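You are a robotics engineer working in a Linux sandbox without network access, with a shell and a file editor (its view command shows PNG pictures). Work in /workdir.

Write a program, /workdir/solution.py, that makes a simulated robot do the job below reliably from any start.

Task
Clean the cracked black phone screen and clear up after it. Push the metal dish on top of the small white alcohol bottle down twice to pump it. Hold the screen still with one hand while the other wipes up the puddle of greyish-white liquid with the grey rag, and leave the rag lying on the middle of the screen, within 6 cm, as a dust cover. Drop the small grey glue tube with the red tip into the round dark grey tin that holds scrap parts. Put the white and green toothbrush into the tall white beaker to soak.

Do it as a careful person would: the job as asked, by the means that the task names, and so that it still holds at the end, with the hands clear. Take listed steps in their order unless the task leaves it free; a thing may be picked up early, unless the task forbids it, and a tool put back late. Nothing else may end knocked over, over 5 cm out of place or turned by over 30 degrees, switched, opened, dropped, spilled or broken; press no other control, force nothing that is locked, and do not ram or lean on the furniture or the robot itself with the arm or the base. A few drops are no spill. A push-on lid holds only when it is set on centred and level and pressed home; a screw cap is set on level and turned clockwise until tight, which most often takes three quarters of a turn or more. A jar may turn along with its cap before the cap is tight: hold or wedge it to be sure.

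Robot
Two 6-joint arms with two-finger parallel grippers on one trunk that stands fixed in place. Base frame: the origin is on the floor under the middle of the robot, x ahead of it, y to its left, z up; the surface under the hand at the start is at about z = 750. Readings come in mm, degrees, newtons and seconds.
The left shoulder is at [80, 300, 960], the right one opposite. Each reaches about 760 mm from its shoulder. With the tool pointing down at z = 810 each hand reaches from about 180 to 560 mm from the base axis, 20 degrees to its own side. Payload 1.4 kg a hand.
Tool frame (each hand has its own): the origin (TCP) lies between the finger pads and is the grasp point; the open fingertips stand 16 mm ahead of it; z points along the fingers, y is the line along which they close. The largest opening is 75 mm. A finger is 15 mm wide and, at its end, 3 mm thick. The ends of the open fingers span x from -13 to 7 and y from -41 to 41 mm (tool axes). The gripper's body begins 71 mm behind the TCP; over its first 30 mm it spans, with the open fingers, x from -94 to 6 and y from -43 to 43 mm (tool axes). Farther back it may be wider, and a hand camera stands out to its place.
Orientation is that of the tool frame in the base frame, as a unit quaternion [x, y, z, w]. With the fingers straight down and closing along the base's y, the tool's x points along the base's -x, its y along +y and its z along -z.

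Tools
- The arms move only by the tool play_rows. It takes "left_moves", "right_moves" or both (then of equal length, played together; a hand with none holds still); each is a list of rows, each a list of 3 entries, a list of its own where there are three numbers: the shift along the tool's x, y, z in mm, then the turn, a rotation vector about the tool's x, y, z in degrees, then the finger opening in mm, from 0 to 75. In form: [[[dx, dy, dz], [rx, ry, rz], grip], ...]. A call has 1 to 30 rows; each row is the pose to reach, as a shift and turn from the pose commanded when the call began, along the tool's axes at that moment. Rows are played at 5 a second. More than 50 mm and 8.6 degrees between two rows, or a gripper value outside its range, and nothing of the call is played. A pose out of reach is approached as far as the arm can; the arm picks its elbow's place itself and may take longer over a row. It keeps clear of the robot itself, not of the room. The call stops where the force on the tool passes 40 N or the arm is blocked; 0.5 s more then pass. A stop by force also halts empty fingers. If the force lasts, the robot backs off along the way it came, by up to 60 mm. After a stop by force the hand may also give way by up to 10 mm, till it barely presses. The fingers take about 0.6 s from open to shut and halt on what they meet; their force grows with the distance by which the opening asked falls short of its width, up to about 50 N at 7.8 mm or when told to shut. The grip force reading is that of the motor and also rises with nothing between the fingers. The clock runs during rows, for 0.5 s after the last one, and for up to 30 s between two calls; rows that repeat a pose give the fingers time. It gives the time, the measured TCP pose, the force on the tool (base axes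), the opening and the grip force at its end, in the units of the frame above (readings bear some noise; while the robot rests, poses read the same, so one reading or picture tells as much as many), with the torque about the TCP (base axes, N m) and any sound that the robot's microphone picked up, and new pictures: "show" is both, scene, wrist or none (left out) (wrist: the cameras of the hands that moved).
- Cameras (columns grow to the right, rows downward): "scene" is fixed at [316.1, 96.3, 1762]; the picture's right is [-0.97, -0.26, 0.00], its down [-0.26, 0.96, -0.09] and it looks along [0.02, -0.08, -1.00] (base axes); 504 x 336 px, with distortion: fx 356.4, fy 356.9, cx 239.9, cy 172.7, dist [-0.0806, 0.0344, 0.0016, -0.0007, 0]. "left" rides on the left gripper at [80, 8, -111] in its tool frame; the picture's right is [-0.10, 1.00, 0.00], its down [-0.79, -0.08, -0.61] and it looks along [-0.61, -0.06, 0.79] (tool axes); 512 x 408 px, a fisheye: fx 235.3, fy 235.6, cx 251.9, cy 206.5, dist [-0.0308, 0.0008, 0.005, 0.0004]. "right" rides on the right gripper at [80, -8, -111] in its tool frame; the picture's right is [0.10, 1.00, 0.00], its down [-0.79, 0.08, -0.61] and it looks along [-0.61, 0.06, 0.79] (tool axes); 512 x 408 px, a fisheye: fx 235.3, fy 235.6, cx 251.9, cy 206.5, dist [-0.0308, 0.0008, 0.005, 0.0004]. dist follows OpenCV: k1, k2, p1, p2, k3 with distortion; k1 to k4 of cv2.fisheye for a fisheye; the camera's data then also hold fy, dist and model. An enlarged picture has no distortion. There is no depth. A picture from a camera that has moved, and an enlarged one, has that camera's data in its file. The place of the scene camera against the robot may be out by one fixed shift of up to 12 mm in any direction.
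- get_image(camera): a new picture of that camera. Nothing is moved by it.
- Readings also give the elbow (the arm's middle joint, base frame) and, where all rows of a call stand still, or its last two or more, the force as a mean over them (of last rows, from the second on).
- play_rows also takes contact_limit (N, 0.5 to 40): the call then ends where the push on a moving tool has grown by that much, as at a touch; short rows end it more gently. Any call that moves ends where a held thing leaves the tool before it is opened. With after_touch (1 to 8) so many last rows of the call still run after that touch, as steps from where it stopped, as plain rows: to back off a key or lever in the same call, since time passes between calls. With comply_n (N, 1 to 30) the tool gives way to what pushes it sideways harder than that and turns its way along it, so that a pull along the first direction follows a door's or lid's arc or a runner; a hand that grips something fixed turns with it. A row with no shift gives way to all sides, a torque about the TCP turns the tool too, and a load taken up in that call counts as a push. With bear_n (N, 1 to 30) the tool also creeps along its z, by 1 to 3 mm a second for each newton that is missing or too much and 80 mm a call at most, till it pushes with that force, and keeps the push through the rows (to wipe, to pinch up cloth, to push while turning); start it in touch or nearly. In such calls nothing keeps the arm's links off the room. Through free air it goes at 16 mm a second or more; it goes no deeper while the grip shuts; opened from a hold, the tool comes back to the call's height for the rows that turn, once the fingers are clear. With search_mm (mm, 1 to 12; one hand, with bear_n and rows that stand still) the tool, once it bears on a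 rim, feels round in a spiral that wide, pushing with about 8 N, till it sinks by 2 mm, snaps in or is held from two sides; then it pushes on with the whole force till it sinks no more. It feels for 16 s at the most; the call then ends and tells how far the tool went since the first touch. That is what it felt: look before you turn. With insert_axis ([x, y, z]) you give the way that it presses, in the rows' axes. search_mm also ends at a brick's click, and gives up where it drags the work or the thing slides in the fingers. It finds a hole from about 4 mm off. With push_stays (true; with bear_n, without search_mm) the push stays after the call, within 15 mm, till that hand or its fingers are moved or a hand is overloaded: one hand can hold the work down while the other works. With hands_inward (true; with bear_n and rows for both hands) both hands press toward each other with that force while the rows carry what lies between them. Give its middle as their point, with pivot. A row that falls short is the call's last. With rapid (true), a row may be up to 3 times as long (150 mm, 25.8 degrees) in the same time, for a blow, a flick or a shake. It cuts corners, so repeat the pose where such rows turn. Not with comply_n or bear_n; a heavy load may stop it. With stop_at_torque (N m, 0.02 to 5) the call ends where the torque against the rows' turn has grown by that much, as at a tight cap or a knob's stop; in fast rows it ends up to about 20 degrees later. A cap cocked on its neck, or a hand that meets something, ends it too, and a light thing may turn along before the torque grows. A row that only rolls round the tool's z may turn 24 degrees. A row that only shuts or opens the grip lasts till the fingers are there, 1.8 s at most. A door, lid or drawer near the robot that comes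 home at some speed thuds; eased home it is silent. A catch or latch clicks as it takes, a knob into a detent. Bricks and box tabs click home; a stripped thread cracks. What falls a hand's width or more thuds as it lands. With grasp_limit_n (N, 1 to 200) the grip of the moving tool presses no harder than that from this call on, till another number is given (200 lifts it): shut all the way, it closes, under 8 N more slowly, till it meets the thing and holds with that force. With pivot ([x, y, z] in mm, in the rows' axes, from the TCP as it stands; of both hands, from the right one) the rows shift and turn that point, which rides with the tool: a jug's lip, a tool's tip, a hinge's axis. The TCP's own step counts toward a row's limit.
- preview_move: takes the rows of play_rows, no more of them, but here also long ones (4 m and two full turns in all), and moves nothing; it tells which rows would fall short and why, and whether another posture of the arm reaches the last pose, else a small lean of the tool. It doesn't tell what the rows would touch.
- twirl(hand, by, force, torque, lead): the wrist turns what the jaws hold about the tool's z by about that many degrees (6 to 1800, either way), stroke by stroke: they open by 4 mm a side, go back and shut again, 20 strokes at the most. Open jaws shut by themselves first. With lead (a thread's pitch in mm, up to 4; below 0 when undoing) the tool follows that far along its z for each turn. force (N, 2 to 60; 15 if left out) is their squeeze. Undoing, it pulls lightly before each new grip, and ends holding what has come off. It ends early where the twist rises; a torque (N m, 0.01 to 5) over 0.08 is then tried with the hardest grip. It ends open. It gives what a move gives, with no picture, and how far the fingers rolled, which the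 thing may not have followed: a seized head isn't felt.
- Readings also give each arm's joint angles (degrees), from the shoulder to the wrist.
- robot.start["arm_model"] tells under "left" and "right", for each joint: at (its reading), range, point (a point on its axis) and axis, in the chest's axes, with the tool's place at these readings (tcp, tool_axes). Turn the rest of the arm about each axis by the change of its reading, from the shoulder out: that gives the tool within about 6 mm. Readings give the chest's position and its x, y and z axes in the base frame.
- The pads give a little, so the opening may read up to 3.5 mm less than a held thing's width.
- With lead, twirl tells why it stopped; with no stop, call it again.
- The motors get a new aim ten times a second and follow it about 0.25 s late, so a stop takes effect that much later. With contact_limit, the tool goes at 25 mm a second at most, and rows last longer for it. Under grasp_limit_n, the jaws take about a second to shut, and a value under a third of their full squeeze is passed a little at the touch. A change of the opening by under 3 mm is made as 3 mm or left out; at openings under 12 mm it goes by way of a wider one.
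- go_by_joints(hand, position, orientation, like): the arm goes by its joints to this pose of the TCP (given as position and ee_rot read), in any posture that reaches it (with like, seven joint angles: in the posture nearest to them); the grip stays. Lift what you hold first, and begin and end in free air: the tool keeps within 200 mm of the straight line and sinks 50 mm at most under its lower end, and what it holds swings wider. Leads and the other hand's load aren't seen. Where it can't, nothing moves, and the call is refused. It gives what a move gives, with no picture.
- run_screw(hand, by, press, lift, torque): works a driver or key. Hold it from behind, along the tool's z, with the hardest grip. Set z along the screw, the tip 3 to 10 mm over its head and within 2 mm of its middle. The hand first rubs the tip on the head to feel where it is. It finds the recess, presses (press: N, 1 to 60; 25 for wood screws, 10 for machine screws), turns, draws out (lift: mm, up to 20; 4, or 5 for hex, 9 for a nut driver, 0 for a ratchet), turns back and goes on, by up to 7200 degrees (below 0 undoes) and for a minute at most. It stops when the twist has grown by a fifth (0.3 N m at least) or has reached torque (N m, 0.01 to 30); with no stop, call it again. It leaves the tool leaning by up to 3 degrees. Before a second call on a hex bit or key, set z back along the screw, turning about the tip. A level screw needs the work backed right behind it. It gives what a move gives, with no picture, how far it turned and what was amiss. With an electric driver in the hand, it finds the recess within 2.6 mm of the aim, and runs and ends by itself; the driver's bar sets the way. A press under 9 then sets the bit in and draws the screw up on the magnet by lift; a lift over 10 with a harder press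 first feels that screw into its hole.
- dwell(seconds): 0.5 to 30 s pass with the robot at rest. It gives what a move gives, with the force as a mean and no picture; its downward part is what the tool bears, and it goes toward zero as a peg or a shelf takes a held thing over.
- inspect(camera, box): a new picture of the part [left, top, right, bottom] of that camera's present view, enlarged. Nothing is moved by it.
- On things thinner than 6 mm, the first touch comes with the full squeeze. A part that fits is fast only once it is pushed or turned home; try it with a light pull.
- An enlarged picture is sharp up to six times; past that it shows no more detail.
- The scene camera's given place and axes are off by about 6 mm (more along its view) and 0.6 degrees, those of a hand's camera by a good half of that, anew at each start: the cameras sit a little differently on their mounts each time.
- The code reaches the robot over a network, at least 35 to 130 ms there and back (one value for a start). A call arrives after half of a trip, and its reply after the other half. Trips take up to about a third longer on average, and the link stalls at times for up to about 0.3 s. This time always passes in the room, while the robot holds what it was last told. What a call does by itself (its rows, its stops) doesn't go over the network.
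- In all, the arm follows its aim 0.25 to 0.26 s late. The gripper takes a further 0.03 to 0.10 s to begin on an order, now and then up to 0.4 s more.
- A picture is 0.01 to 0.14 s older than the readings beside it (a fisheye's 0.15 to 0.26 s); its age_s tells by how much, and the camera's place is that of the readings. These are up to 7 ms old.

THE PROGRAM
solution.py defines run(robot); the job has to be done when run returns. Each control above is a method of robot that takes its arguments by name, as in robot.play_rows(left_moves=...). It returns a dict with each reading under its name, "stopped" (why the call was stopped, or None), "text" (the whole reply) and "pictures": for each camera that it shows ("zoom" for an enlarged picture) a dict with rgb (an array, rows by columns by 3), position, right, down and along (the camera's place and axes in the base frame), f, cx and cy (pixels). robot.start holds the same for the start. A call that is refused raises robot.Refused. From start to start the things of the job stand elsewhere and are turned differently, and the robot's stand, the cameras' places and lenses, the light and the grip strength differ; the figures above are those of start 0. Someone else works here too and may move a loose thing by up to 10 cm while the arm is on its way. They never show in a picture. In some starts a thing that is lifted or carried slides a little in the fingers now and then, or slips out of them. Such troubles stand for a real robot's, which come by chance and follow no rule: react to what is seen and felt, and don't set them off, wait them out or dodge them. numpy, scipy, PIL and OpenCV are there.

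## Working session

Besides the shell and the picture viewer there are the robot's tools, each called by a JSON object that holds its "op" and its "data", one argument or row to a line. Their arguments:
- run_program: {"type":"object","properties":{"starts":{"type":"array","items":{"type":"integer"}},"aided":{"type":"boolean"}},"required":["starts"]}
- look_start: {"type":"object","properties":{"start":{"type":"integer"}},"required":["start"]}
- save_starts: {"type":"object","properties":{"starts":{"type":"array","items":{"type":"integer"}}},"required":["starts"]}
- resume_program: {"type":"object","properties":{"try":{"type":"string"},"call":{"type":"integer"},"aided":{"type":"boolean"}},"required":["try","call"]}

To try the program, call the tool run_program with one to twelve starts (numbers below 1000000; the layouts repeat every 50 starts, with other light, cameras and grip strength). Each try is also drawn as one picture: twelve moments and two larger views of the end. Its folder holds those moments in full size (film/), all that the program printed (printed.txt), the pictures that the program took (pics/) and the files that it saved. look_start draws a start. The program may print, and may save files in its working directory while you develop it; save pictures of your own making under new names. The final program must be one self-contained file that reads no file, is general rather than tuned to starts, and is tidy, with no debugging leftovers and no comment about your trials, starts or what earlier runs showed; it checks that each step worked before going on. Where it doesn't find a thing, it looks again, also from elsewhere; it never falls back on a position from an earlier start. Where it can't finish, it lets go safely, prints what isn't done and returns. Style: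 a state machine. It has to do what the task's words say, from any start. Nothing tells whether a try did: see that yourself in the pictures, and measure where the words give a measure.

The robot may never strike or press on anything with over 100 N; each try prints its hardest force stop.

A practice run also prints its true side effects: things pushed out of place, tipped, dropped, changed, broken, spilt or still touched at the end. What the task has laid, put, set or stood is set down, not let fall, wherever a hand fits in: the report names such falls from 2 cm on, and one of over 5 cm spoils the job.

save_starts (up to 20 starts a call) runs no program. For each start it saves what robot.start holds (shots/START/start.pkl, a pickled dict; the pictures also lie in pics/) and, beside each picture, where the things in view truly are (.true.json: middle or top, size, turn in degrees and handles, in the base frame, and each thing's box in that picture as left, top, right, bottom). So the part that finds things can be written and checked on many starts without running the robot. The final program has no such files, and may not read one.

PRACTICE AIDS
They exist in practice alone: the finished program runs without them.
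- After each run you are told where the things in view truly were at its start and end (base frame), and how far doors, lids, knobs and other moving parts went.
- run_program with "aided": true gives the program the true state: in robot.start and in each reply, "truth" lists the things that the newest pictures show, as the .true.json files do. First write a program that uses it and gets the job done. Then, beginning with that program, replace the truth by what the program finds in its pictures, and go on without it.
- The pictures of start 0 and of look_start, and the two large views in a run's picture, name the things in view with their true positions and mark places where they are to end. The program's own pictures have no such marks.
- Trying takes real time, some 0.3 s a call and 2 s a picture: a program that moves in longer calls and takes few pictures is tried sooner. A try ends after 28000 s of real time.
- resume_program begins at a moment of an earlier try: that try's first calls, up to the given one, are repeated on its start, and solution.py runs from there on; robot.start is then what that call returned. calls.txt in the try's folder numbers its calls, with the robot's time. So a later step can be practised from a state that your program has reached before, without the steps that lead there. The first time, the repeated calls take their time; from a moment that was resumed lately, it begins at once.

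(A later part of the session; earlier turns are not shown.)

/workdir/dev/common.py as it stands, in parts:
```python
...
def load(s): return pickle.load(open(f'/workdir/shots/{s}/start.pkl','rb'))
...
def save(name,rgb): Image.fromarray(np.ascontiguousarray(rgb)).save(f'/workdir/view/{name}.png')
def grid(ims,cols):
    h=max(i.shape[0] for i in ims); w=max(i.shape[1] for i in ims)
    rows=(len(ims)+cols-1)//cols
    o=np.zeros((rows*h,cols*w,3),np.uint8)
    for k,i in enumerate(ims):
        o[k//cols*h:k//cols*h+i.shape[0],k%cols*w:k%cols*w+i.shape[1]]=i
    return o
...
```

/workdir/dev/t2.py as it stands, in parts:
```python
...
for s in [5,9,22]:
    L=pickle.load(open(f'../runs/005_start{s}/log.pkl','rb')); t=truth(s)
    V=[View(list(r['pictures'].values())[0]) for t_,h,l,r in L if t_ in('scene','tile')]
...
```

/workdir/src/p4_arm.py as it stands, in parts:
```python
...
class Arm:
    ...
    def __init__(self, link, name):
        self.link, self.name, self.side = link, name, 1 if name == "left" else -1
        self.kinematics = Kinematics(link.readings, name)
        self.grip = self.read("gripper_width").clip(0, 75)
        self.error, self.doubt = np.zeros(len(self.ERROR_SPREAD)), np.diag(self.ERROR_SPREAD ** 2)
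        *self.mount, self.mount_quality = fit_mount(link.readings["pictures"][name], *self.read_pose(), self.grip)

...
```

```bash
cd /workdir/dev; cat > pics.py <<'E'
# usage: pics.py rundir cols scale idx idx ...   (trace index = log position+1)
from common import *
import sys
L=pickle.load(open(sys.argv[1]+'/log.pkl','rb')); ims=[]
for a in sys.argv[4:]:
    r=L[int(a)-1][2]
    for c,p in r['pictures'].items():
        im=p['rgb'].copy()
        if c in('left','right'): im=im[:300]
        im=cv2.resize(im,None,fx=float(sys.argv[3]),fy=float(sys.argv[3]),interpolation=cv2.INTER_AREA if float(sys.argv[3])<1 else cv2.INTER_CUBIC)
        cv2.putText(im,a+c[0],(3,14),0,.5,(255,255,0),1); ims.append(im)
save('g1',grid(ims,int(sys.argv[2])))
E
python3 pics.py ../runs/006_start9 4 0.9 13 46 83 89 91 97 99 102 104 106 108 110 113 114 116 124; python3 - <<'E'
import pickle
L=pickle.load(open('/workdir/runs/006_start9/log.pkl','rb'))
for i in (51,81,104):
    print([l for l in L[i][2]['text'].split('\n') if not any(k in l for k in ('position','ee_rot','elbow','chest','joint','torque','gripper'))])
print(L[81][2].keys())
E
```

```text
['time_s: 50.4', 'left_wrist_force: [-2.8, 1.2, -0.2]', 'right_wrist_force: [0.3, 0.3, 0.6]', "stopped in row 4 (left hand): the force on the tool changed by as much as was asked; the commanded pose now lies on the row's line, as far along as the tool got"]
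['time_s: 83.0', 'left_wrist_force: [-0.9, 1.1, 1.7]', 'left_mean force: [-1.25, 0.8, 2.59]', 'left_still pressing with: 6', 'right_wrist_force: [-0.9, 0.5, 0.2]', 'right_mean force: [-0.27, 0.32, 0.06]']
['time_s: 105.9', 'left_wrist_force: [-2.9, 2.7, 6.5]', 'left_still pressing with: 6', 'right_wrist_force: [1.8, 4.3, 8.7]']
dict_keys(['stopped', 'text', 'time_s', 'left_position', 'left_ee_rot', 'left_wrist_force', 'left_mean force', 'left_still pressing with', 'left_torque', 'left_gripper_width', 'left_gripper_force', 'left_joint angles', 'left_elbow', 'right_position', 'right_ee_rot', 'right_wrist_force', 'right_mean force', 'right_torque', 'right_gripper_width', 'right_gripper_force', 'right_joint angles', 'right_elbow', "left joints allow a turn about the tool's z of", 'chest position', 'chest axes', 'truth', 'pictures'])
```

View /workdir/view/g1.png

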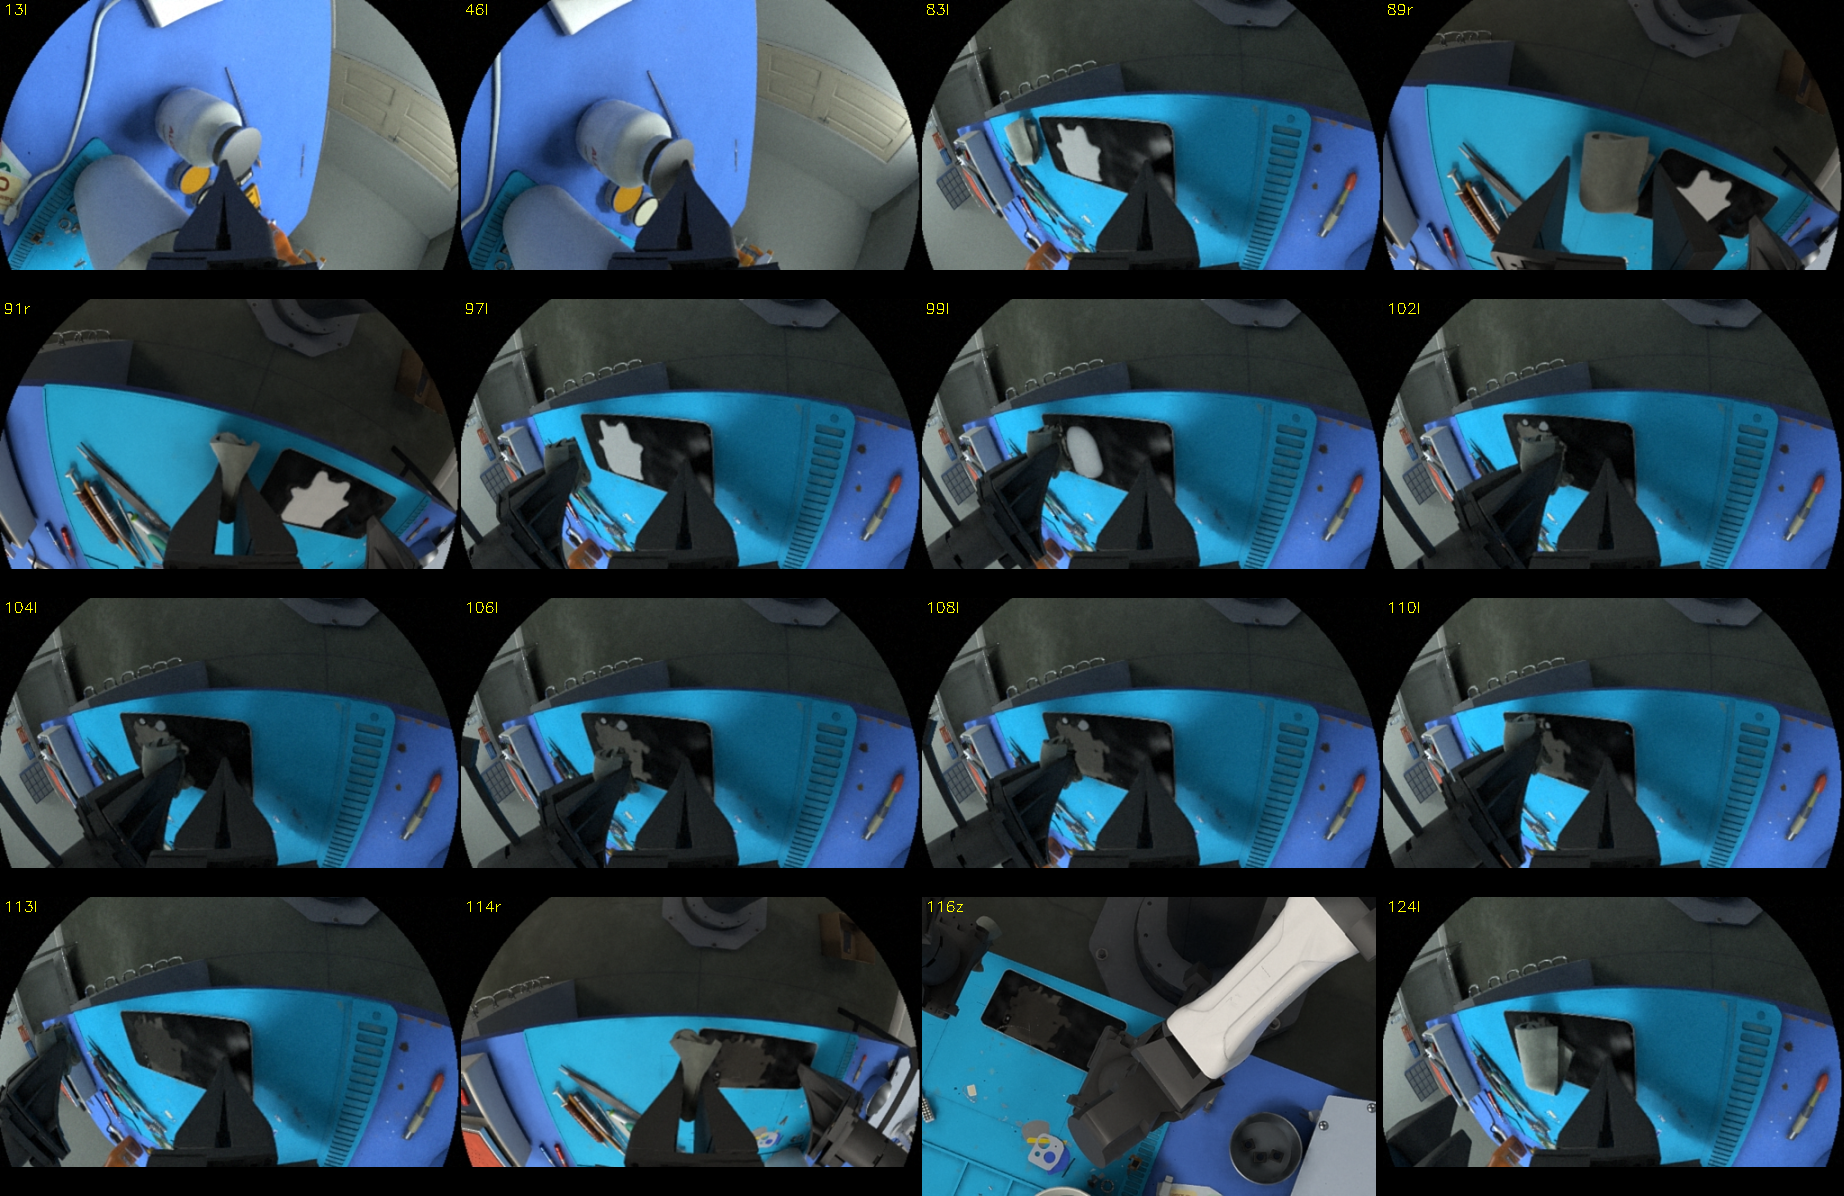

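```bash
cd /workdir; ls -la . src dev runs; cat src/p1_head.py
```

```text
.:
total 84
drwxr-xr-x  9 agent agent  4096 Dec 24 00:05 .
drwxr-xr-x 22 root  root   4096 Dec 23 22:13 ..
drwxr-xr-x  2 agent agent  4096 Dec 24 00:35 dev
drwxr-xr-x  2 agent agent  4096 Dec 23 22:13 pics
drwxr-xr-x  8 agent agent  4096 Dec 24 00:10 runs
drwxr-xr-x 32 agent agent  4096 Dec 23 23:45 shots
-rw-r--r--  1 agent agent 48624 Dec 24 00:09 solution.py
drwxr-xr-x  2 agent agent  4096 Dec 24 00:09 src
drwxr-xr-x  3 agent agent  4096 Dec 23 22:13 start0
drwxr-xr-x  2 agent agent  4096 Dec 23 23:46 view

dev:
total 132
drwxr-xr-x 2 agent agent  4096 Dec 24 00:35 .
drwxr-xr-x 9 agent agent  4096 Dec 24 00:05 ..
-rw-r--r-- 1 agent agent   606 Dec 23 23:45 a1.py
-rw-r--r-- 1 agent agent  1657 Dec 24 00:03 a10.py
-rw-r--r-- 1 agent agent   343 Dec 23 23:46 a2.py
-rw-r--r-- 1 agent agent   257 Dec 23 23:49 a3.py
-rw-r--r-- 1 agent agent   488 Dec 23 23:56 a4.py
-rw-r--r-- 1 agent agent   982 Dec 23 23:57 a5.py
-rw-r--r-- 1 agent agent   632 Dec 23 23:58 a6.py
-rw-r--r-- 1 agent agent  3600 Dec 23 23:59 a7.py
-rw-r--r-- 1 agent agent  1317 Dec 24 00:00 a8.py
-rw-r--r-- 1 agent agent  1093 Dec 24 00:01 a9.py
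-rw-r--r-- 1 agent agent  1116 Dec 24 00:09 build.py
-rw-r--r-- 1 agent agent  1661 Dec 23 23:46 common.py
-rw-r--r-- 1 agent agent  2544 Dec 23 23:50 kin.py
-rw-r--r-- 1 agent agent   317 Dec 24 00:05 lib.py
-rw-r--r-- 1 agent agent   583 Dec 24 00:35 pics.py
-rw-r--r-- 1 agent agent 34344 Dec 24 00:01 reg.pkl
-rw-r--r-- 1 agent agent  1319 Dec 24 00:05 t1.py
-rw-r--r-- 1 agent agent  1141 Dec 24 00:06 t2.py
-rw-r--r-- 1 agent agent 12653 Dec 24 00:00 vis.py
-rw-r--r-- 1 agent agent  3119 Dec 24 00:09 x1.py

runs:
total 32
drwxr-xr-x 8 agent agent 4096 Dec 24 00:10 .
drwxr-xr-x 9 agent agent 4096 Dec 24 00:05 ..
drwxr-xr-x 3 agent agent 4096 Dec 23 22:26 002_start1
drwxr-xr-x 4 agent agent 4096 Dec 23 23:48 004_start0
drwxr-xr-x 4 agent agent 4096 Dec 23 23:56 005_start22
drwxr-xr-x 4 agent agent 4096 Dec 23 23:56 005_start5
drwxr-xr-x 4 agent agent 4096 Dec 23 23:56 005_start9
drwxr-xr-x 4 agent agent 4096 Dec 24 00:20 006_start9

src:
total 60
drwxr-xr-x 2 agent agent  4096 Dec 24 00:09 .
drwxr-xr-x 9 agent agent  4096 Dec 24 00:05 ..
-rw-r--r-- 1 agent agent  2730 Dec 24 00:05 p1_head.py
-rw-r--r-- 1 agent agent 15308 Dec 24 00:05 p2_cams.py
-rw-r--r-- 1 agent agent 10857 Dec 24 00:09 p3_find.py
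-rw-r--r-- 1 agent agent 10361 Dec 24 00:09 p4_arm.py
-rw-r--r-- 1 agent agent  5564 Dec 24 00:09 p5_job.py
"""Cleans the cracked phone screen and clears up after it.

The scene camera gives a chart of the bench. Each hand camera is calibrated on its own fingers and
matched against that chart, which tells where the fingers truly are. Every thing is found again from
close by before it is touched, and every step is checked before the state machine (Job) goes on.
Lengths are in mm, angles in degrees, forces in N.
"""
import itertools
from dataclasses import dataclass

import cv2
import numpy as np
from scipy import ndimage
from scipy.optimize import least_squares, minimize
from scipy.spatial.transform import Rotation

TABLE_Z, MAT_Z, SCREEN_Z = 750.0, 753.0, 755.0
BENCH = np.array([[170.0, -450.0], [860.0, 450.0]])
SCREEN_HALF = np.array([80.0, 37.0])
TIN_RADIUS, TIN_HEIGHT = 39.5, 35.0
BEAKER_RADIUS, BEAKER_TOP, BEAKER_FLOOR = 47.0, 866.0, 760.0
DISH_RADIUS, DISH_TOP, DISH_STROKE, BOTTLE_RADIUS = 24.0, 845.0, 7.0, 34.0
BRUSH_HALF, BRUSH_Z = 67.5, 762.0
FINGER_TIP = 16.0
UP = np.array([0.0, 0.0, 1.0])


class Trouble(Exception):
    """A step did not work out; the text says how."""


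# ---------------------------------------------------------------------------------------- geometry

def turn(vector):
    return Rotation.from_rotvec(vector, degrees=True).as_matrix()


def turn_of(matrix):
    return Rotation.from_matrix(matrix).as_rotvec(degrees=True)


def heading(yaw):
    return np.array([np.cos(np.radians(yaw)), np.sin(np.radians(yaw)), 0.0])


def yaw_of(vector):
    return np.degrees(np.arctan2(vector[1], vector[0]))


def at_height(point, z):
    return np.array([point[0], point[1], z], float)


def apart(a, b):
    """Distance between points as seen from above."""
    return np.linalg.norm(np.asarray(a)[..., :2] - np.asarray(b)[..., :2], axis=-1)


def attitude(yaw, tilt=0.0, lean=0.0, roll=0.0):
    """Tool axes: fingers down and the camera behind them as seen along yaw; tilt swings the fingers
    forward, lean swings them to the left, roll turns the hand about them."""
    swing = turn(yaw * UP) @ turn([0, -tilt, 0]) @ turn([lean, 0, 0])
    return swing @ np.diag([-1.0, 1.0, -1.0]) @ turn(roll * UP)


def circle(centre, radius, count=36):
    return np.asarray(centre) + radius * np.array([heading(a) for a in np.arange(count) * 360 / count])


@dataclass
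class Thing:
    """Where a thing was seen; yaw is the way its length (or its tip) points."""
    place: np.ndarray
    yaw: float = 0.0
    size: tuple = (0.0, 0.0)

    def point(self, along, across=0.0):
        return self.place + along * heading(self.yaw) + across * heading(self.yaw + 90)

    def local(self, points):
        return (np.asarray(points) - self.place) @ np.array([heading(self.yaw), heading(self.yaw + 90)]).T
```

```bash
cd /workdir; cat src/p2_cams.py
```

```text
# ----------------------------------------------------------------------------------------- cameras

class View:
    """A picture together with the camera that took it."""

    def __init__(self, picture):
        self.rgb = np.ascontiguousarray(picture["rgb"])
        self.position = np.array(picture["position"], float)
        axes = np.array([picture["right"], picture["down"], picture["along"]], float).T
        self.axes = Rotation.from_matrix(axes).as_matrix()
        self.focal = np.array([picture["f"], picture.get("fy", picture["f"])], float)
        self.centre = np.array([picture["cx"], picture["cy"]], float)
        self.model, self.dist = picture.get("model"), picture.get("dist")
        self.usable = np.ones(self.rgb.shape[:2], np.uint8)

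    def through_lens(self, x, y, z):
        k = self.dist
        if self.model == "fisheye":
            r = np.hypot(x, y) + 1e-9
            angle = np.arctan2(r, z)
            s = angle * angle
            gain = angle * (1 + s * (k[0] + s * (k[1] + s * (k[2] + s * k[3])))) / r
            return x * gain, y * gain
        u, v = x / np.maximum(z, 1e-3), y / np.maximum(z, 1e-3)
        if self.model is None:
            return u, v
        s = np.minimum(u * u + v * v, 2.0)
        gain = 1 + s * (k[0] + s * (k[1] + s * k[4]))
        return (u * gain + 2 * k[2] * u * v + k[3] * (s + 2 * u * u),
                v * gain + 2 * k[3] * u * v + k[2] * (s + 2 * v * v))

    def project(self, points):
        x, y, z = np.moveaxis((np.asarray(points, float) - self.position) @ self.axes, -1, 0)
        return np.clip(np.stack(self.through_lens(x, y, z), -1) * self.focal + self.centre, -3000, 3000)

    def onto(self, points, z):
        """Where the lines of sight through these points meet the level z."""
        ray = np.asarray(points, float) - self.position
        return self.position + ray * ((z - self.position[2]) / np.minimum(ray[..., 2], -1e-3))[..., None]

    def sample(self, points):
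        """Colours at a grid of points, and which of the points are in sight."""
        pixels = self.project(points).astype(np.float32)
        rgb = cv2.remap(self.rgb, pixels, None, cv2.INTER_LINEAR, borderMode=cv2.BORDER_REPLICATE)
        return rgb, cv2.remap(self.usable, pixels, None, cv2.INTER_NEAREST) > 0

    def hide(self, corners, border=0):
        """Marks whatever lies behind the convex body with these corners as out of sight."""
        hull = cv2.convexHull(self.project(corners).astype(np.int32))
        cv2.fillConvexPoly(self.usable, hull, 0)
        cv2.polylines(self.usable, [hull], True, 0, 2 * border + 1)


def ramp(value, low, high):
    return np.clip((value - low) / (high - low), 0, 1)


class Colours:
    """How much each pixel belongs to the colours that matter on this bench (0 to 1)."""

    def __init__(self, rgb, seen):
        hue, colour, light = np.moveaxis(cv2.cvtColor(rgb.astype(np.float32) / 255, cv2.COLOR_RGB2HSV), -1, 0)
        bluish = ramp(hue, 180, 188) * ramp(hue, 240, 232) * ramp(colour, 0.33, 0.48)
        lit = light[seen & (bluish > 0.9) & (light > 0.2)]
        self.light = light = light / (np.percentile(lit, 70) if lit.size > 50 else 0.8)
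        self.ground = bluish * ramp(light, 0.2, 0.32)
        self.mat = self.ground * ramp(hue, 210, 205)
        self.dark = ramp(light, 0.42, 0.26)
        self.pale = ramp(colour, 0.42, 0.28) * ramp(light, 0.22, 0.36)
        self.green = ramp(hue, 125, 140) * ramp(hue, 184, 174) * ramp(colour, 0.22, 0.36) * ramp(light, 0.2, 0.35)
        self.red = ramp(np.abs((hue + 172) % 360 - 180), 34, 20) * ramp(colour, 0.3, 0.5) * ramp(light, 0.25, 0.45)
        self.other = 1 - self.ground
        self.brush = np.maximum(ramp(colour, 0.55, 0.38) * ramp(light, 0.35, 0.55), self.green)


class Plan:
    """The views laid on a level plane and seen from straight above: rows run along x, columns along y."""

    def __init__(self, views, area, z, step):
        self.eye, self.area, self.z, self.step = views[0], np.asarray(area, float), z, step
        x, y = np.meshgrid(np.arange(*self.area[:, 0], step), np.arange(*self.area[:, 1], step), indexing="ij")
        self.points = np.stack([x, y, np.full_like(x, z)], -1)
        self.rgb = np.zeros(x.shape + (3,), np.uint8)
        self.seen = np.zeros(x.shape, bool)
        for view in views:
            rgb, seen = view.sample(self.points)
            self.rgb[seen] = rgb[seen]
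            self.seen |= seen
        sight = self.eye.position - self.points
        self.seen &= sight[..., 2] > 0.3 * np.linalg.norm(sight, axis=-1)
        self.colours = Colours(self.rgb, self.seen)

    def place(self, cells):
        cells = np.asarray(cells, float)
        return np.concatenate([self.area[0] + cells * self.step, np.full(cells.shape[:-1] + (1,), self.z)], -1)

    def cell(self, points):
        """Row and column at which these points show, whatever their height."""
        return (self.eye.onto(points, self.z)[..., :2] - self.area[0]) / self.step

    def read(self, image, points):
        return ndimage.map_coordinates(image, np.moveaxis(self.cell(points), -1, 0), order=1, output=float)

    def share(self, image, points):
        """Mean of the image over those of the points that are in sight."""
        seen = self.read(self.seen.astype(np.uint8), points)
        return np.sum(self.read(image, points) * seen) / max(seen.sum(), 1.0)

    def behind(self, corners):
        """The cells that a convex body with these corners covers."""
        mask = np.zeros(self.seen.shape, np.uint8)
        cells = np.clip(self.cell(corners), -1e4, 1e4)
        return cv2.fillConvexPoly(mask, cv2.convexHull(cells[:, ::-1].astype(np.int32)), 1) > 0

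    def texture(self, blur=1.0):
        """Log colours, which a change of exposure or colour cast only shifts."""
        return cv2.GaussianBlur(np.log(self.rgb.astype(np.float32) + 25), (0, 0), blur)


class Chart(Plan):
    """A plan of the whole bench with flat landmarks that a hand camera can find again."""

    def __init__(self, views, step, half, spacing, tall):
        super().__init__(views, BENCH, MAT_Z, step)
        self.half, self.image = half, self.texture()
        patch = (2 * half + 1, 2 * half + 1)
        flat = self.seen.copy()
        for corners in tall:
            flat &= ~self.behind(corners)
        ground, mat = cv2.blur(self.colours.ground, patch), cv2.blur(self.colours.mat, patch)
        corner = sum(cv2.cornerMinEigenVal(self.image[..., c], half, 3) for c in range(3))
        corner *= cv2.erode(flat.astype(np.uint8), np.ones(patch, np.uint8), borderValue=0) * (ground > 0.15)
        self.landmarks = []
        for i, j in itertools.product(*(range(0, size - spacing, spacing) for size in corner.shape)):
            a, b = np.unravel_index(np.argmax(corner[i:i + spacing, j:j + spacing]), (spacing, spacing))
            cell = i + a, j + b
            if corner[cell] > 4e-5:
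                level = (MAT_Z if mat[cell] > 0.4 * ground[cell] else TABLE_Z) + 0.5
                self.landmarks.append((*cell, self.eye.onto(self.place(cell), level)))

    def match(self, view, reach):
        """The landmarks found in the view: their places, their lines of sight in the camera's axes,
        and a weight for each that counts little along an edge or at a glancing angle."""
        plan = Plan([view], self.area, self.z, self.step)
        image, half = plan.texture(), self.half
        whole = cv2.erode(plan.seen.astype(np.uint8), np.ones((2 * half + 1,) * 2, np.uint8), borderValue=0) > 0
        found = []
        for i, j, place in self.landmarks:
            top, left = max(i - half - reach, 0), max(j - half - reach, 0)
            window = image[top:i + half + reach + 1, left:j + half + reach + 1]
            allowed = whole[top + half:top + window.shape[0] - half, left + half:left + window.shape[1] - half]
            if allowed.mean() < 0.4:
                continue
            patch = self.image[i - half:i + half + 1, j - half:j + half + 1]
            score = cv2.matchTemplate(window, patch, cv2.TM_CCOEFF_NORMED)
            a, b = np.unravel_index(np.argmax(np.where(allowed, score, -1)), score.shape)
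            peak = peak_shape(score, a, b) if score[a, b] > 0.6 else None
            if peak is not None:
                sight = plan.place(np.array([top + half + a, left + half + b]) + peak[0]) - view.position
                trust = np.clip(-200 * sight[2] / (sight @ sight), 0.15, 1)
                found.append((place, sight @ view.axes, peak[1] * trust))
        return [np.array(column) for column in zip(*found)] if len(found) >= 10 else None


def peak_shape(score, a, b):
    """The offset of a peak from its cell and its sharpness by direction, or None if it is no true peak."""
    if not (0 < a < score.shape[0] - 1 and 0 < b < score.shape[1] - 1):
        return None
    s = score[a - 1:a + 2, b - 1:b + 2].astype(float)
    cross = (s[0, 2] + s[2, 0] - s[0, 0] - s[2, 2]) / 4
    curve = np.array([[2 * s[1, 1] - s[0, 1] - s[2, 1], cross], [cross, 2 * s[1, 1] - s[1, 0] - s[1, 2]]])
    strength, ways = np.linalg.eigh(curve)
    if strength[0] <= 1e-4:
        return None
    offset = np.linalg.solve(curve, [(s[2, 1] - s[0, 1]) / 2, (s[1, 2] - s[1, 0]) / 2])
    return (offset, ways * np.sqrt(strength / strength[1]) @ ways.T) if np.abs(offset).max() < 1.5 else None


def register(charts, view, pivot, expected):
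    """Shifts and turns the view about the pivot till it agrees with the charts.

    expected is the covariance of that change. Gives the change and its remaining covariance, or None."""
    position, axes = view.position, view.axes
    prior, change = np.linalg.inv(expected), np.zeros(6)

    def posed(change):
        return pivot + change[:3] + turn(change[3:]) @ (position - pivot), turn(change[3:]) @ axes

    def misses(change):
        eye, looking = posed(change)
        rays = sights @ looking.T
        hits = eye + rays * ((places[:, 2] - eye[2]) / np.minimum(rays[:, 2], -1))[:, None]
        return np.einsum("nij,nj->ni", weights, (hits - places)[:, :2])

    stages = [(charts[0], 20, (10, 5, 3)), (charts[0], 6, (3, 1.5)), (charts[1], 5, (1.2, 0.7))]
    for chart, reach, tolerances in stages[0 if np.trace(expected[:3, :3]) > 40 else 1:]:
        matches = chart.match(view, reach)
        if matches is None:
            break
        places, sights, weights = matches
        for tolerance in np.repeat(tolerances, 5):
            miss = misses(change)
            keep = (0.5 / tolerance / (1 + np.sum(miss ** 2, 1) / tolerance ** 2))[:, None]
            slope = np.stack([((misses(change + d) - miss) * keep).ravel() * 10 for d in np.eye(6) / 10], 1)
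            normal = slope.T @ slope + prior
            change = change - np.linalg.solve(normal, slope.T @ (miss * keep).ravel() + prior @ change)
        view.position, view.axes = posed(change)
    else:
        agreeing = np.linalg.norm(misses(change), axis=1) < 1.0
        if agreeing.sum() >= 30 and agreeing.mean() > 0.45 and change @ prior @ change < 60:
            return change, np.linalg.inv(normal)
    view.position, view.axes = position, axes
    return None


# ------------------------------------------------------------------------------------ the hand's shape

def finger_corners(opening, side):
    """Corners of one wedge-shaped finger in the tool frame."""
    corners = [(7, 0, 16), (7, 3, 16), (-8, 0, 16), (-8, 3, 16), (7, 27, -57), (7, 27, -72), (7, 0, -72),
               (-70, 0, -55), (-70, 27, -57)]
    return np.array([(x, side * (y + opening / 2), z) for x, y, z in corners], float)


def box_points(xs, ys, zs):
    return np.array(list(itertools.product(xs, ys, zs)), float)


def hand_points(opening):
    """Points spread over the fingers, body, wrist and camera, in the tool frame."""
    points = []
    for z in (16, 5, -10, -25, -40, -55, -70):
        back, thick = np.interp(-z, [-16, 39, 55], [-8, -57, -94]), np.interp(-z, [-16, 10, 55], [3, 7, 27])
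        points.append(box_points(np.linspace(back, 7, 5), np.outer([-1, 1], [opening / 2, opening / 2 + thick]).ravel(), [z]))
    points.append(box_points(np.linspace(-94, 6, 5), np.linspace(-45, 45, 5), [-71, -100]))
    points += [circle([-44, 0, z], 33, 12) for z in (-125, -155, -185)]
    points += [box_points([10, 30, 50], [-14, 14], [-113]), box_points([70, 87, 104], [-21, 0, 21], [-101, -118, -135])]
    return np.concatenate(points)


def finger_edges(opening):
    """Points on the fingers' outline in the tool frame, with the outline's direction and its outward side."""
    z = np.array([14, 11, 7, 3, -1, -5, -10, -15, -20, -25, -30, -35, -40.0])
    outer = np.stack([0 * z + 6.5, np.interp(-z, [-14, -11, 10, 15, 40], [2.6, 3.2, 6.9, 8.55, 18.95]), z], 1)
    z = np.array([12, 8, 4, 0, -5, -10, -15, -20, -25, -30.0])
    inner = np.stack([-8 - 0.89 * (FINGER_TIP - z), np.interp(-z, [-4, 30], [0.76, 2.65]), z], 1)
    points = np.r_[outer, inner, [[5.8, 1.5, FINGER_TIP]]] + [0, opening / 2, 0]
    along = np.r_[np.gradient(outer, axis=0), np.gradient(inner, axis=0), [[0, 1, 0]]]
    outward = np.array([[0, 1, 0]] * len(outer) + [[0, -1, 0]] * len(inner) + [[1, 0, 0]])
    return [np.r_[part, part * [1, -1, 1]] for part in (points, along, outward)]


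def fit_mount(picture, position, axes, opening):
    """The hand camera's true place and axes in the tool frame, from the outline of the open fingers,
    and the share of that outline which agrees."""
    view = View(picture)
    given = (view.position - position) @ axes, axes.T @ view.axes
    light = cv2.GaussianBlur(view.rgb.max(2).astype(np.float32), (0, 0), 0.7)
    points, along, outward = finger_edges(opening)

    def pixels(change, points):
        view.position, view.axes = given[0] + change[:3], turn(change[3:]) @ given[1]
        return view.project(points)

    def brightness(at):
        return ndimage.map_coordinates(light, [at[..., 1], at[..., 0]], order=1)

    def misses(change):
        return np.r_[np.sum((pixels(change, points) - edge) * normal, 1) * clear / 0.3, change / spread]

    change, spread = np.zeros(6), np.repeat([3.5, 0.35], 3)
    shifts = np.mgrid[-22:23, -22:23].reshape(2, -1).T[:, None]
    contrast = (brightness(pixels(change, points + 1.5 * outward) + shifts)
                - brightness(pixels(change, points - 1.5 * outward) + shifts))
    best = shifts[np.argmax(np.clip(contrast, -60, 60).sum(1)), 0]
    change[:3] = -given[1][:, :2] @ best * np.linalg.norm(given[0]) / view.focal[0]
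    for reach in (5, 4, 3, 2):
        at = pixels(change, points)
        normal = (pixels(change, points + 0.01 * along) - at)[:, ::-1] * [1, -1]
        normal *= np.sign(np.sum(normal * (pixels(change, points + 0.01 * outward) - at), 1))[:, None]
        normal /= np.linalg.norm(normal, axis=1)[:, None]
        line = at[:, None] + np.arange(-reach, reach, 0.1)[:, None] * normal[:, None]
        rise = ndimage.gaussian_filter1d(brightness(line + normal[:, None]) - brightness(line - normal[:, None]), 4)
        edge, clear = line[np.arange(len(line)), rise.argmax(1)], rise.max(1) > 15
        change = least_squares(misses, change, loss="soft_l1").x
    agreeing = np.mean(clear & (np.abs(misses(change)[:-6]) < 1.5))
    return given[0] + change[:3], turn(change[3:]) @ given[1], agreeing
```

```bash
cd /workdir; cat src/p3_find.py
```

```text
# ---------------------------------------------------------------------------------- finding things

def strip(start, end, inner, outer, step=1.5):
    """Points along a thing's length, on both sides of its axis between two distances from it."""
    across = np.arange(inner, outer + 0.01, step)
    return box_points(np.arange(start, end + 0.01, step), np.r_[-across, across], [0])[:, :2]


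def frame(inset):
    """Points round the screen's edge, that far inside it."""
    length, width = SCREEN_HALF - inset
    return np.r_[strip(-length + 6, length - 6, width, width, 3), strip(-width + 6, width - 6, length, length, 3)[:, ::-1]]


# A pattern lists (points in the thing's own frame, the colour expected there, weight).
SCREEN_PATTERN = [(np.r_[frame(3), frame(7)], "dark", 1), (frame(2), "other", 1),
                  (np.r_[frame(-2), frame(-5)], "ground", 1.5), (strip(-60, 60, 4, 20, 8), "other", 1)]
TUBE_PATTERN = [(strip(19.5, 25.5, 0.75, 1.5), "red", 1.5), (strip(-26, 5, 0.75, 2.25), "other", 1.5),
                (strip(7, 16, 0.5, 0.5), "other", 0.3), (strip(-15, -5, 0.75, 2.25), "pale", 0.4),
                (strip(-27, 27, 6.5, 8), "ground", 1.5), (strip(-34, -31, 1, 3), "ground", 0.2)]
BRUSH_PATTERN = [(strip(-38, -12, 0.75, 3.75), "green", 1), (strip(-40, -10, 1, 6), "brush", 0.7),
                 (strip(-64, -46, 1, 3), "brush", 0.5), (strip(-8, 16, 1, 3), "brush", 0.7),
                 (strip(18, 40, 0.75, 1.5), "brush", 0.7), (strip(43, 65, 1, 4), "other", 0.7),
                 (strip(0, 40, 9, 10.5), "ground", 0.8), (strip(18, 36, 6, 7.5), "ground", 0.5),
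                 (strip(44, 66, 10, 11.5), "ground", 0.3), (strip(72, 77, 1, 4), "ground", 0.3)]


def around(place, reach):
    return np.array([place[:2] - reach, place[:2] + reach])


def find_pattern(plan, pattern, starts, needed):
    """The best fit of a pattern among these rough places, or None if it scores under what is needed."""
    seen = plan.seen.astype(np.float32)
    images = {name: cv2.GaussianBlur((2 * getattr(plan.colours, name) - 1) * seen, (0, 0), 0.8 / plan.step)
              for _, name, _ in pattern}
    total = sum(weight for _, _, weight in pattern)

    def score(poses, images=images):
        x, y, yaw = np.atleast_2d(poses).T[:, :, None]
        c, s = np.cos(np.radians(yaw)), np.sin(np.radians(yaw))
        result = 0
        for points, name, weight in pattern:
            u, v = points.T
            cells = [(x + c * u - s * v - plan.area[0, 0]) / plan.step, (y + s * u + c * v - plan.area[0, 1]) / plan.step]
            result = result + weight * ndimage.map_coordinates(images[name], cells, order=1).mean(1)
        return result / total

    if not len(starts):
        return None
    starts = np.asarray(starts, float)
    fits = [minimize(lambda pose: -score(pose)[0], start, method="Nelder-Mead",
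                     options={"initial_simplex": start + np.r_[[[0, 0, 0]], 3 * np.eye(3)], "xatol": 0.1, "fatol": 1e-3})
            for start in starts[np.argsort(-score(starts))[:4]]]
    best = min(fits, key=lambda fit: fit.fun)
    in_sight = score(best.x, dict.fromkeys(images, seen))[0]
    trace("pattern", -best.fun / max(in_sight, .01), in_sight)
    if in_sight < 0.6 or -best.fun < needed * in_sight:
        return None
    return Thing(at_height(best.x, plan.z), best.x[2])


def blobs(plan, mask, least, most):
    """The middles of the mask's patches whose area lies between these bounds."""
    _, _, stats, middles = cv2.connectedComponentsWithStats((mask & plan.seen).astype(np.uint8))
    areas = stats[1:, cv2.CC_STAT_AREA] * plan.step ** 2
    return plan.place(middles[1:][(areas > least) & (areas < most)][:, ::-1])


def thick_spots(plan, mask, least, most):
    """Places that lie deepest inside the mask, between these distances from its edge."""
    depth = cv2.distanceTransform((mask & plan.seen).astype(np.uint8), cv2.DIST_L2, 5) * plan.step
    ridge = (depth >= ndimage.maximum_filter(depth, 5)) & (depth > least) & (depth < most)
    return blobs(plan, ridge, 0, np.inf)


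def find_screen(views, area):
    plan = Plan(views, area, SCREEN_Z, 1.0)
    solid = cv2.blur(plan.colours.other, (41, 41)) > 0.9
    rough = (solid & (cv2.blur(plan.colours.mat, (121, 121)) > 0.12) & (cv2.blur(plan.colours.dark, (81, 81)) > 0.2))
    starts = [(x, y, yaw) for x, y, _ in plan.points[::7, ::7][rough[::7, ::7]] for yaw in range(0, 180, 10)]
    return find_pattern(plan, SCREEN_PATTERN, starts, 0.5)


def screen_scale(views, screen):
    """How much too large the screen shows in these views, measured between the thin bright rims at its ends."""
    plan = Plan(views, around(screen.place, 110), SCREEN_Z, 0.4)
    offsets, length = np.arange(-5, 5, 0.1) + SCREEN_HALF[0], 0.0
    for side in (-1, 1):
        points = np.array([[screen.point(side * d, across) for d in offsets] for across in range(-28, 29, 2)])
        redness = np.median(plan.read(plan.rgb[..., 0], points), 0)
        length += offsets[np.argmin(ndimage.gaussian_filter1d(redness, 7, order=2, mode="nearest"))]
    trace("length", length)
    return np.clip(length / (2 * SCREEN_HALF[0] + 0.2), 0.97, 1.03)


def find_tube(views, area):
    plan = Plan(views, area, TABLE_Z + 4, 0.8)
    starts = [(*(tip - 22.5 * heading(yaw))[:2], yaw)
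              for tip in blobs(plan, plan.colours.red > 0.5, 12, 220) for yaw in range(0, 360, 6)]
    return find_pattern(plan, TUBE_PATTERN, starts, 0.5)


def find_brush(views, area):
    plan = Plan(views, area, BRUSH_Z, 1.0)
    bellies = [*blobs(plan, plan.colours.green > 0.5, 60, 900), *thick_spots(plan, plan.colours.brush > 0.5, 5, 13)]
    starts = [(*(belly + 26 * heading(yaw))[:2], yaw) for belly in bellies for yaw in range(0, 360, 4)]
    return find_pattern(plan, BRUSH_PATTERN, starts, 0.45)


def find_rims(plan, radius, least_in_sight=0.45):
    """Round edges of this radius in the plan's level, best first, each with the share of it that shows."""
    image = plan.texture(0.9 / plan.step)
    gx, gy = (cv2.Sobel(image, cv2.CV_32F, a, 1 - a) / 8 / plan.step for a in (0, 1))
    xx, xy, yy = ((a * b).sum(2) for a, b in ((gx, gx), (gx, gy), (gy, gy)))
    seen = cv2.erode(plan.seen.astype(np.float32), np.ones((5, 5)))
    gain = seen / (xx + yy + 0.03 ** 2)
    reach = int(radius / plan.step) + 5
    x, y = np.mgrid[-reach:reach + 1, -reach:reach + 1] * plan.step
    r = np.hypot(x, y) + 1e-6
    ring = np.exp(-0.5 * ((r - radius) / 1.1) ** 2)
    ring /= ring.sum()

    def summed(image, kernel):
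        return cv2.filter2D(image, -1, kernel.astype(np.float32), borderType=cv2.BORDER_CONSTANT)

    votes = summed((xx - yy) * gain, ring * (x * x - y * y) / r ** 2) + summed(xy * gain, ring * 4 * x * y / r ** 2)
    in_sight = summed(seen, ring)
    cells = np.argwhere((votes == ndimage.maximum_filter(votes, 9)) & (in_sight > least_in_sight) & (votes > 0.15))
    cells = sorted(map(tuple, cells), key=lambda cell: -votes[cell])[:12]
    return [(plan.place(cell), votes[cell] / in_sight[cell]) for cell in cells]


def disc(centre, inner, outer):
    return np.concatenate([circle(centre, radius) for radius in np.linspace(inner, outer, 4)])


def find_beaker(views, area):
    plan = Plan(views, area, BEAKER_TOP, 1.0)
    for centre, quality in find_rims(plan, BEAKER_RADIUS, 0.3):
        trace("beaker", centre, quality, plan.share(plan.colours.pale, circle(centre, BEAKER_RADIUS - 1)), plan.share(plan.colours.other, disc(centre, 10, 42)))
        if (quality > 0.5 and plan.share(plan.colours.pale, circle(centre, BEAKER_RADIUS - 1)) > 0.75
                and plan.share(plan.colours.other, disc(centre, 10, 42)) > 0.85):
            return Thing(centre)
    return None


def find_tin(views, area):
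    plan = Plan(views, area, TABLE_Z + TIN_HEIGHT, 1.0)
    for centre, quality in find_rims(plan, TIN_RADIUS):
        inside = disc(centre, 8, 35)
        trace("tin", centre, quality, plan.share(plan.colours.other, inside), plan.share(plan.colours.light, inside), plan.share(plan.colours.ground, circle(centre, TIN_RADIUS + 5)))
        if (quality > 0.4 and plan.share(plan.colours.other, inside) > 0.75
                and plan.share(plan.colours.light, inside) < 0.65
                and plan.share(plan.colours.ground, circle(centre, TIN_RADIUS + 5)) > 0.25):
            return Thing(centre)
    return None


def find_dish(views, area):
    plan = Plan(views, area, DISH_TOP, 0.8)
    for centre, quality in find_rims(plan, DISH_RADIUS):
        bottle = np.concatenate([disc(at_height(centre, z), 24, 30) for z in (765, 785, 805)])
        trace("dish", centre, quality, plan.share(plan.colours.brush, bottle), plan.share(plan.colours.pale, bottle), plan.share(plan.colours.other, disc(centre, 5, 20)))
        if (quality > 0.45 and plan.share(plan.colours.pale, bottle) > 0.6
                and plan.share(plan.colours.other, disc(centre, 5, 20)) > 0.85):
            return Thing(centre)
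    return None


def find_rag(views, area, hidden=()):
    """The thickest grey patch that is no larger than the rag and lies on the mat or the screen."""
    plan = Plan(views, area, MAT_Z + 15, 1.0)
    grey = (cv2.GaussianBlur(plan.colours.pale, (0, 0), 1.0) > 0.5) & plan.seen
    for corners in hidden:
        grey &= ~plan.behind(corners)
    grey = cv2.morphologyEx(grey.astype(np.uint8), cv2.MORPH_CLOSE, np.ones((3, 3), np.uint8))
    grey = cv2.morphologyEx(grey, cv2.MORPH_OPEN, cv2.getStructuringElement(cv2.MORPH_ELLIPSE, (13, 13)))
    count, labels = cv2.connectedComponents(grey)
    best, thickest = None, 11.0
    for label in range(1, count):
        patch = (labels == label).astype(np.uint8)
        thickness = cv2.distanceTransform(patch, cv2.DIST_L2, 5).max()
        border = (cv2.dilate(patch, np.ones((25, 25), np.uint8)) > patch) & plan.seen
        on_mat = plan.colours.mat[border].sum() > 0.6 * plan.colours.ground[border].sum()
        if 900 < patch.sum() < 14000 and thickness > thickest and on_mat:
            points = plan.points[patch > 0]
            spread, ways = np.linalg.eigh(np.cov(points[:, :2].T))
            best, thickest = Thing(points.mean(0), yaw_of(ways[:, 1]), tuple(np.sqrt(12 * spread[::-1]))), thickness
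    return best


def wet_spots(views, screen):
    """The points of the screen that show greyish-white, and those that show clean."""
    plan = Plan(views, around(screen.place, 100), SCREEN_Z, 1.0)
    inside = np.all(np.abs(screen.local(plan.points)) < SCREEN_HALF - 2.5, -1) & plan.seen
    wet = (inside & (plan.colours.pale > 0.5) & (plan.colours.light > 0.4)).astype(np.uint8)
    wet = cv2.morphologyEx(wet, cv2.MORPH_OPEN, np.ones((3, 3), np.uint8)) > 0
    return plan.points[wet], plan.points[inside & ~wet]


def cylinder(thing, radius, top):
    return np.r_[circle(at_height(thing.place, TABLE_Z), radius), circle(at_height(thing.place, top), radius)]
```

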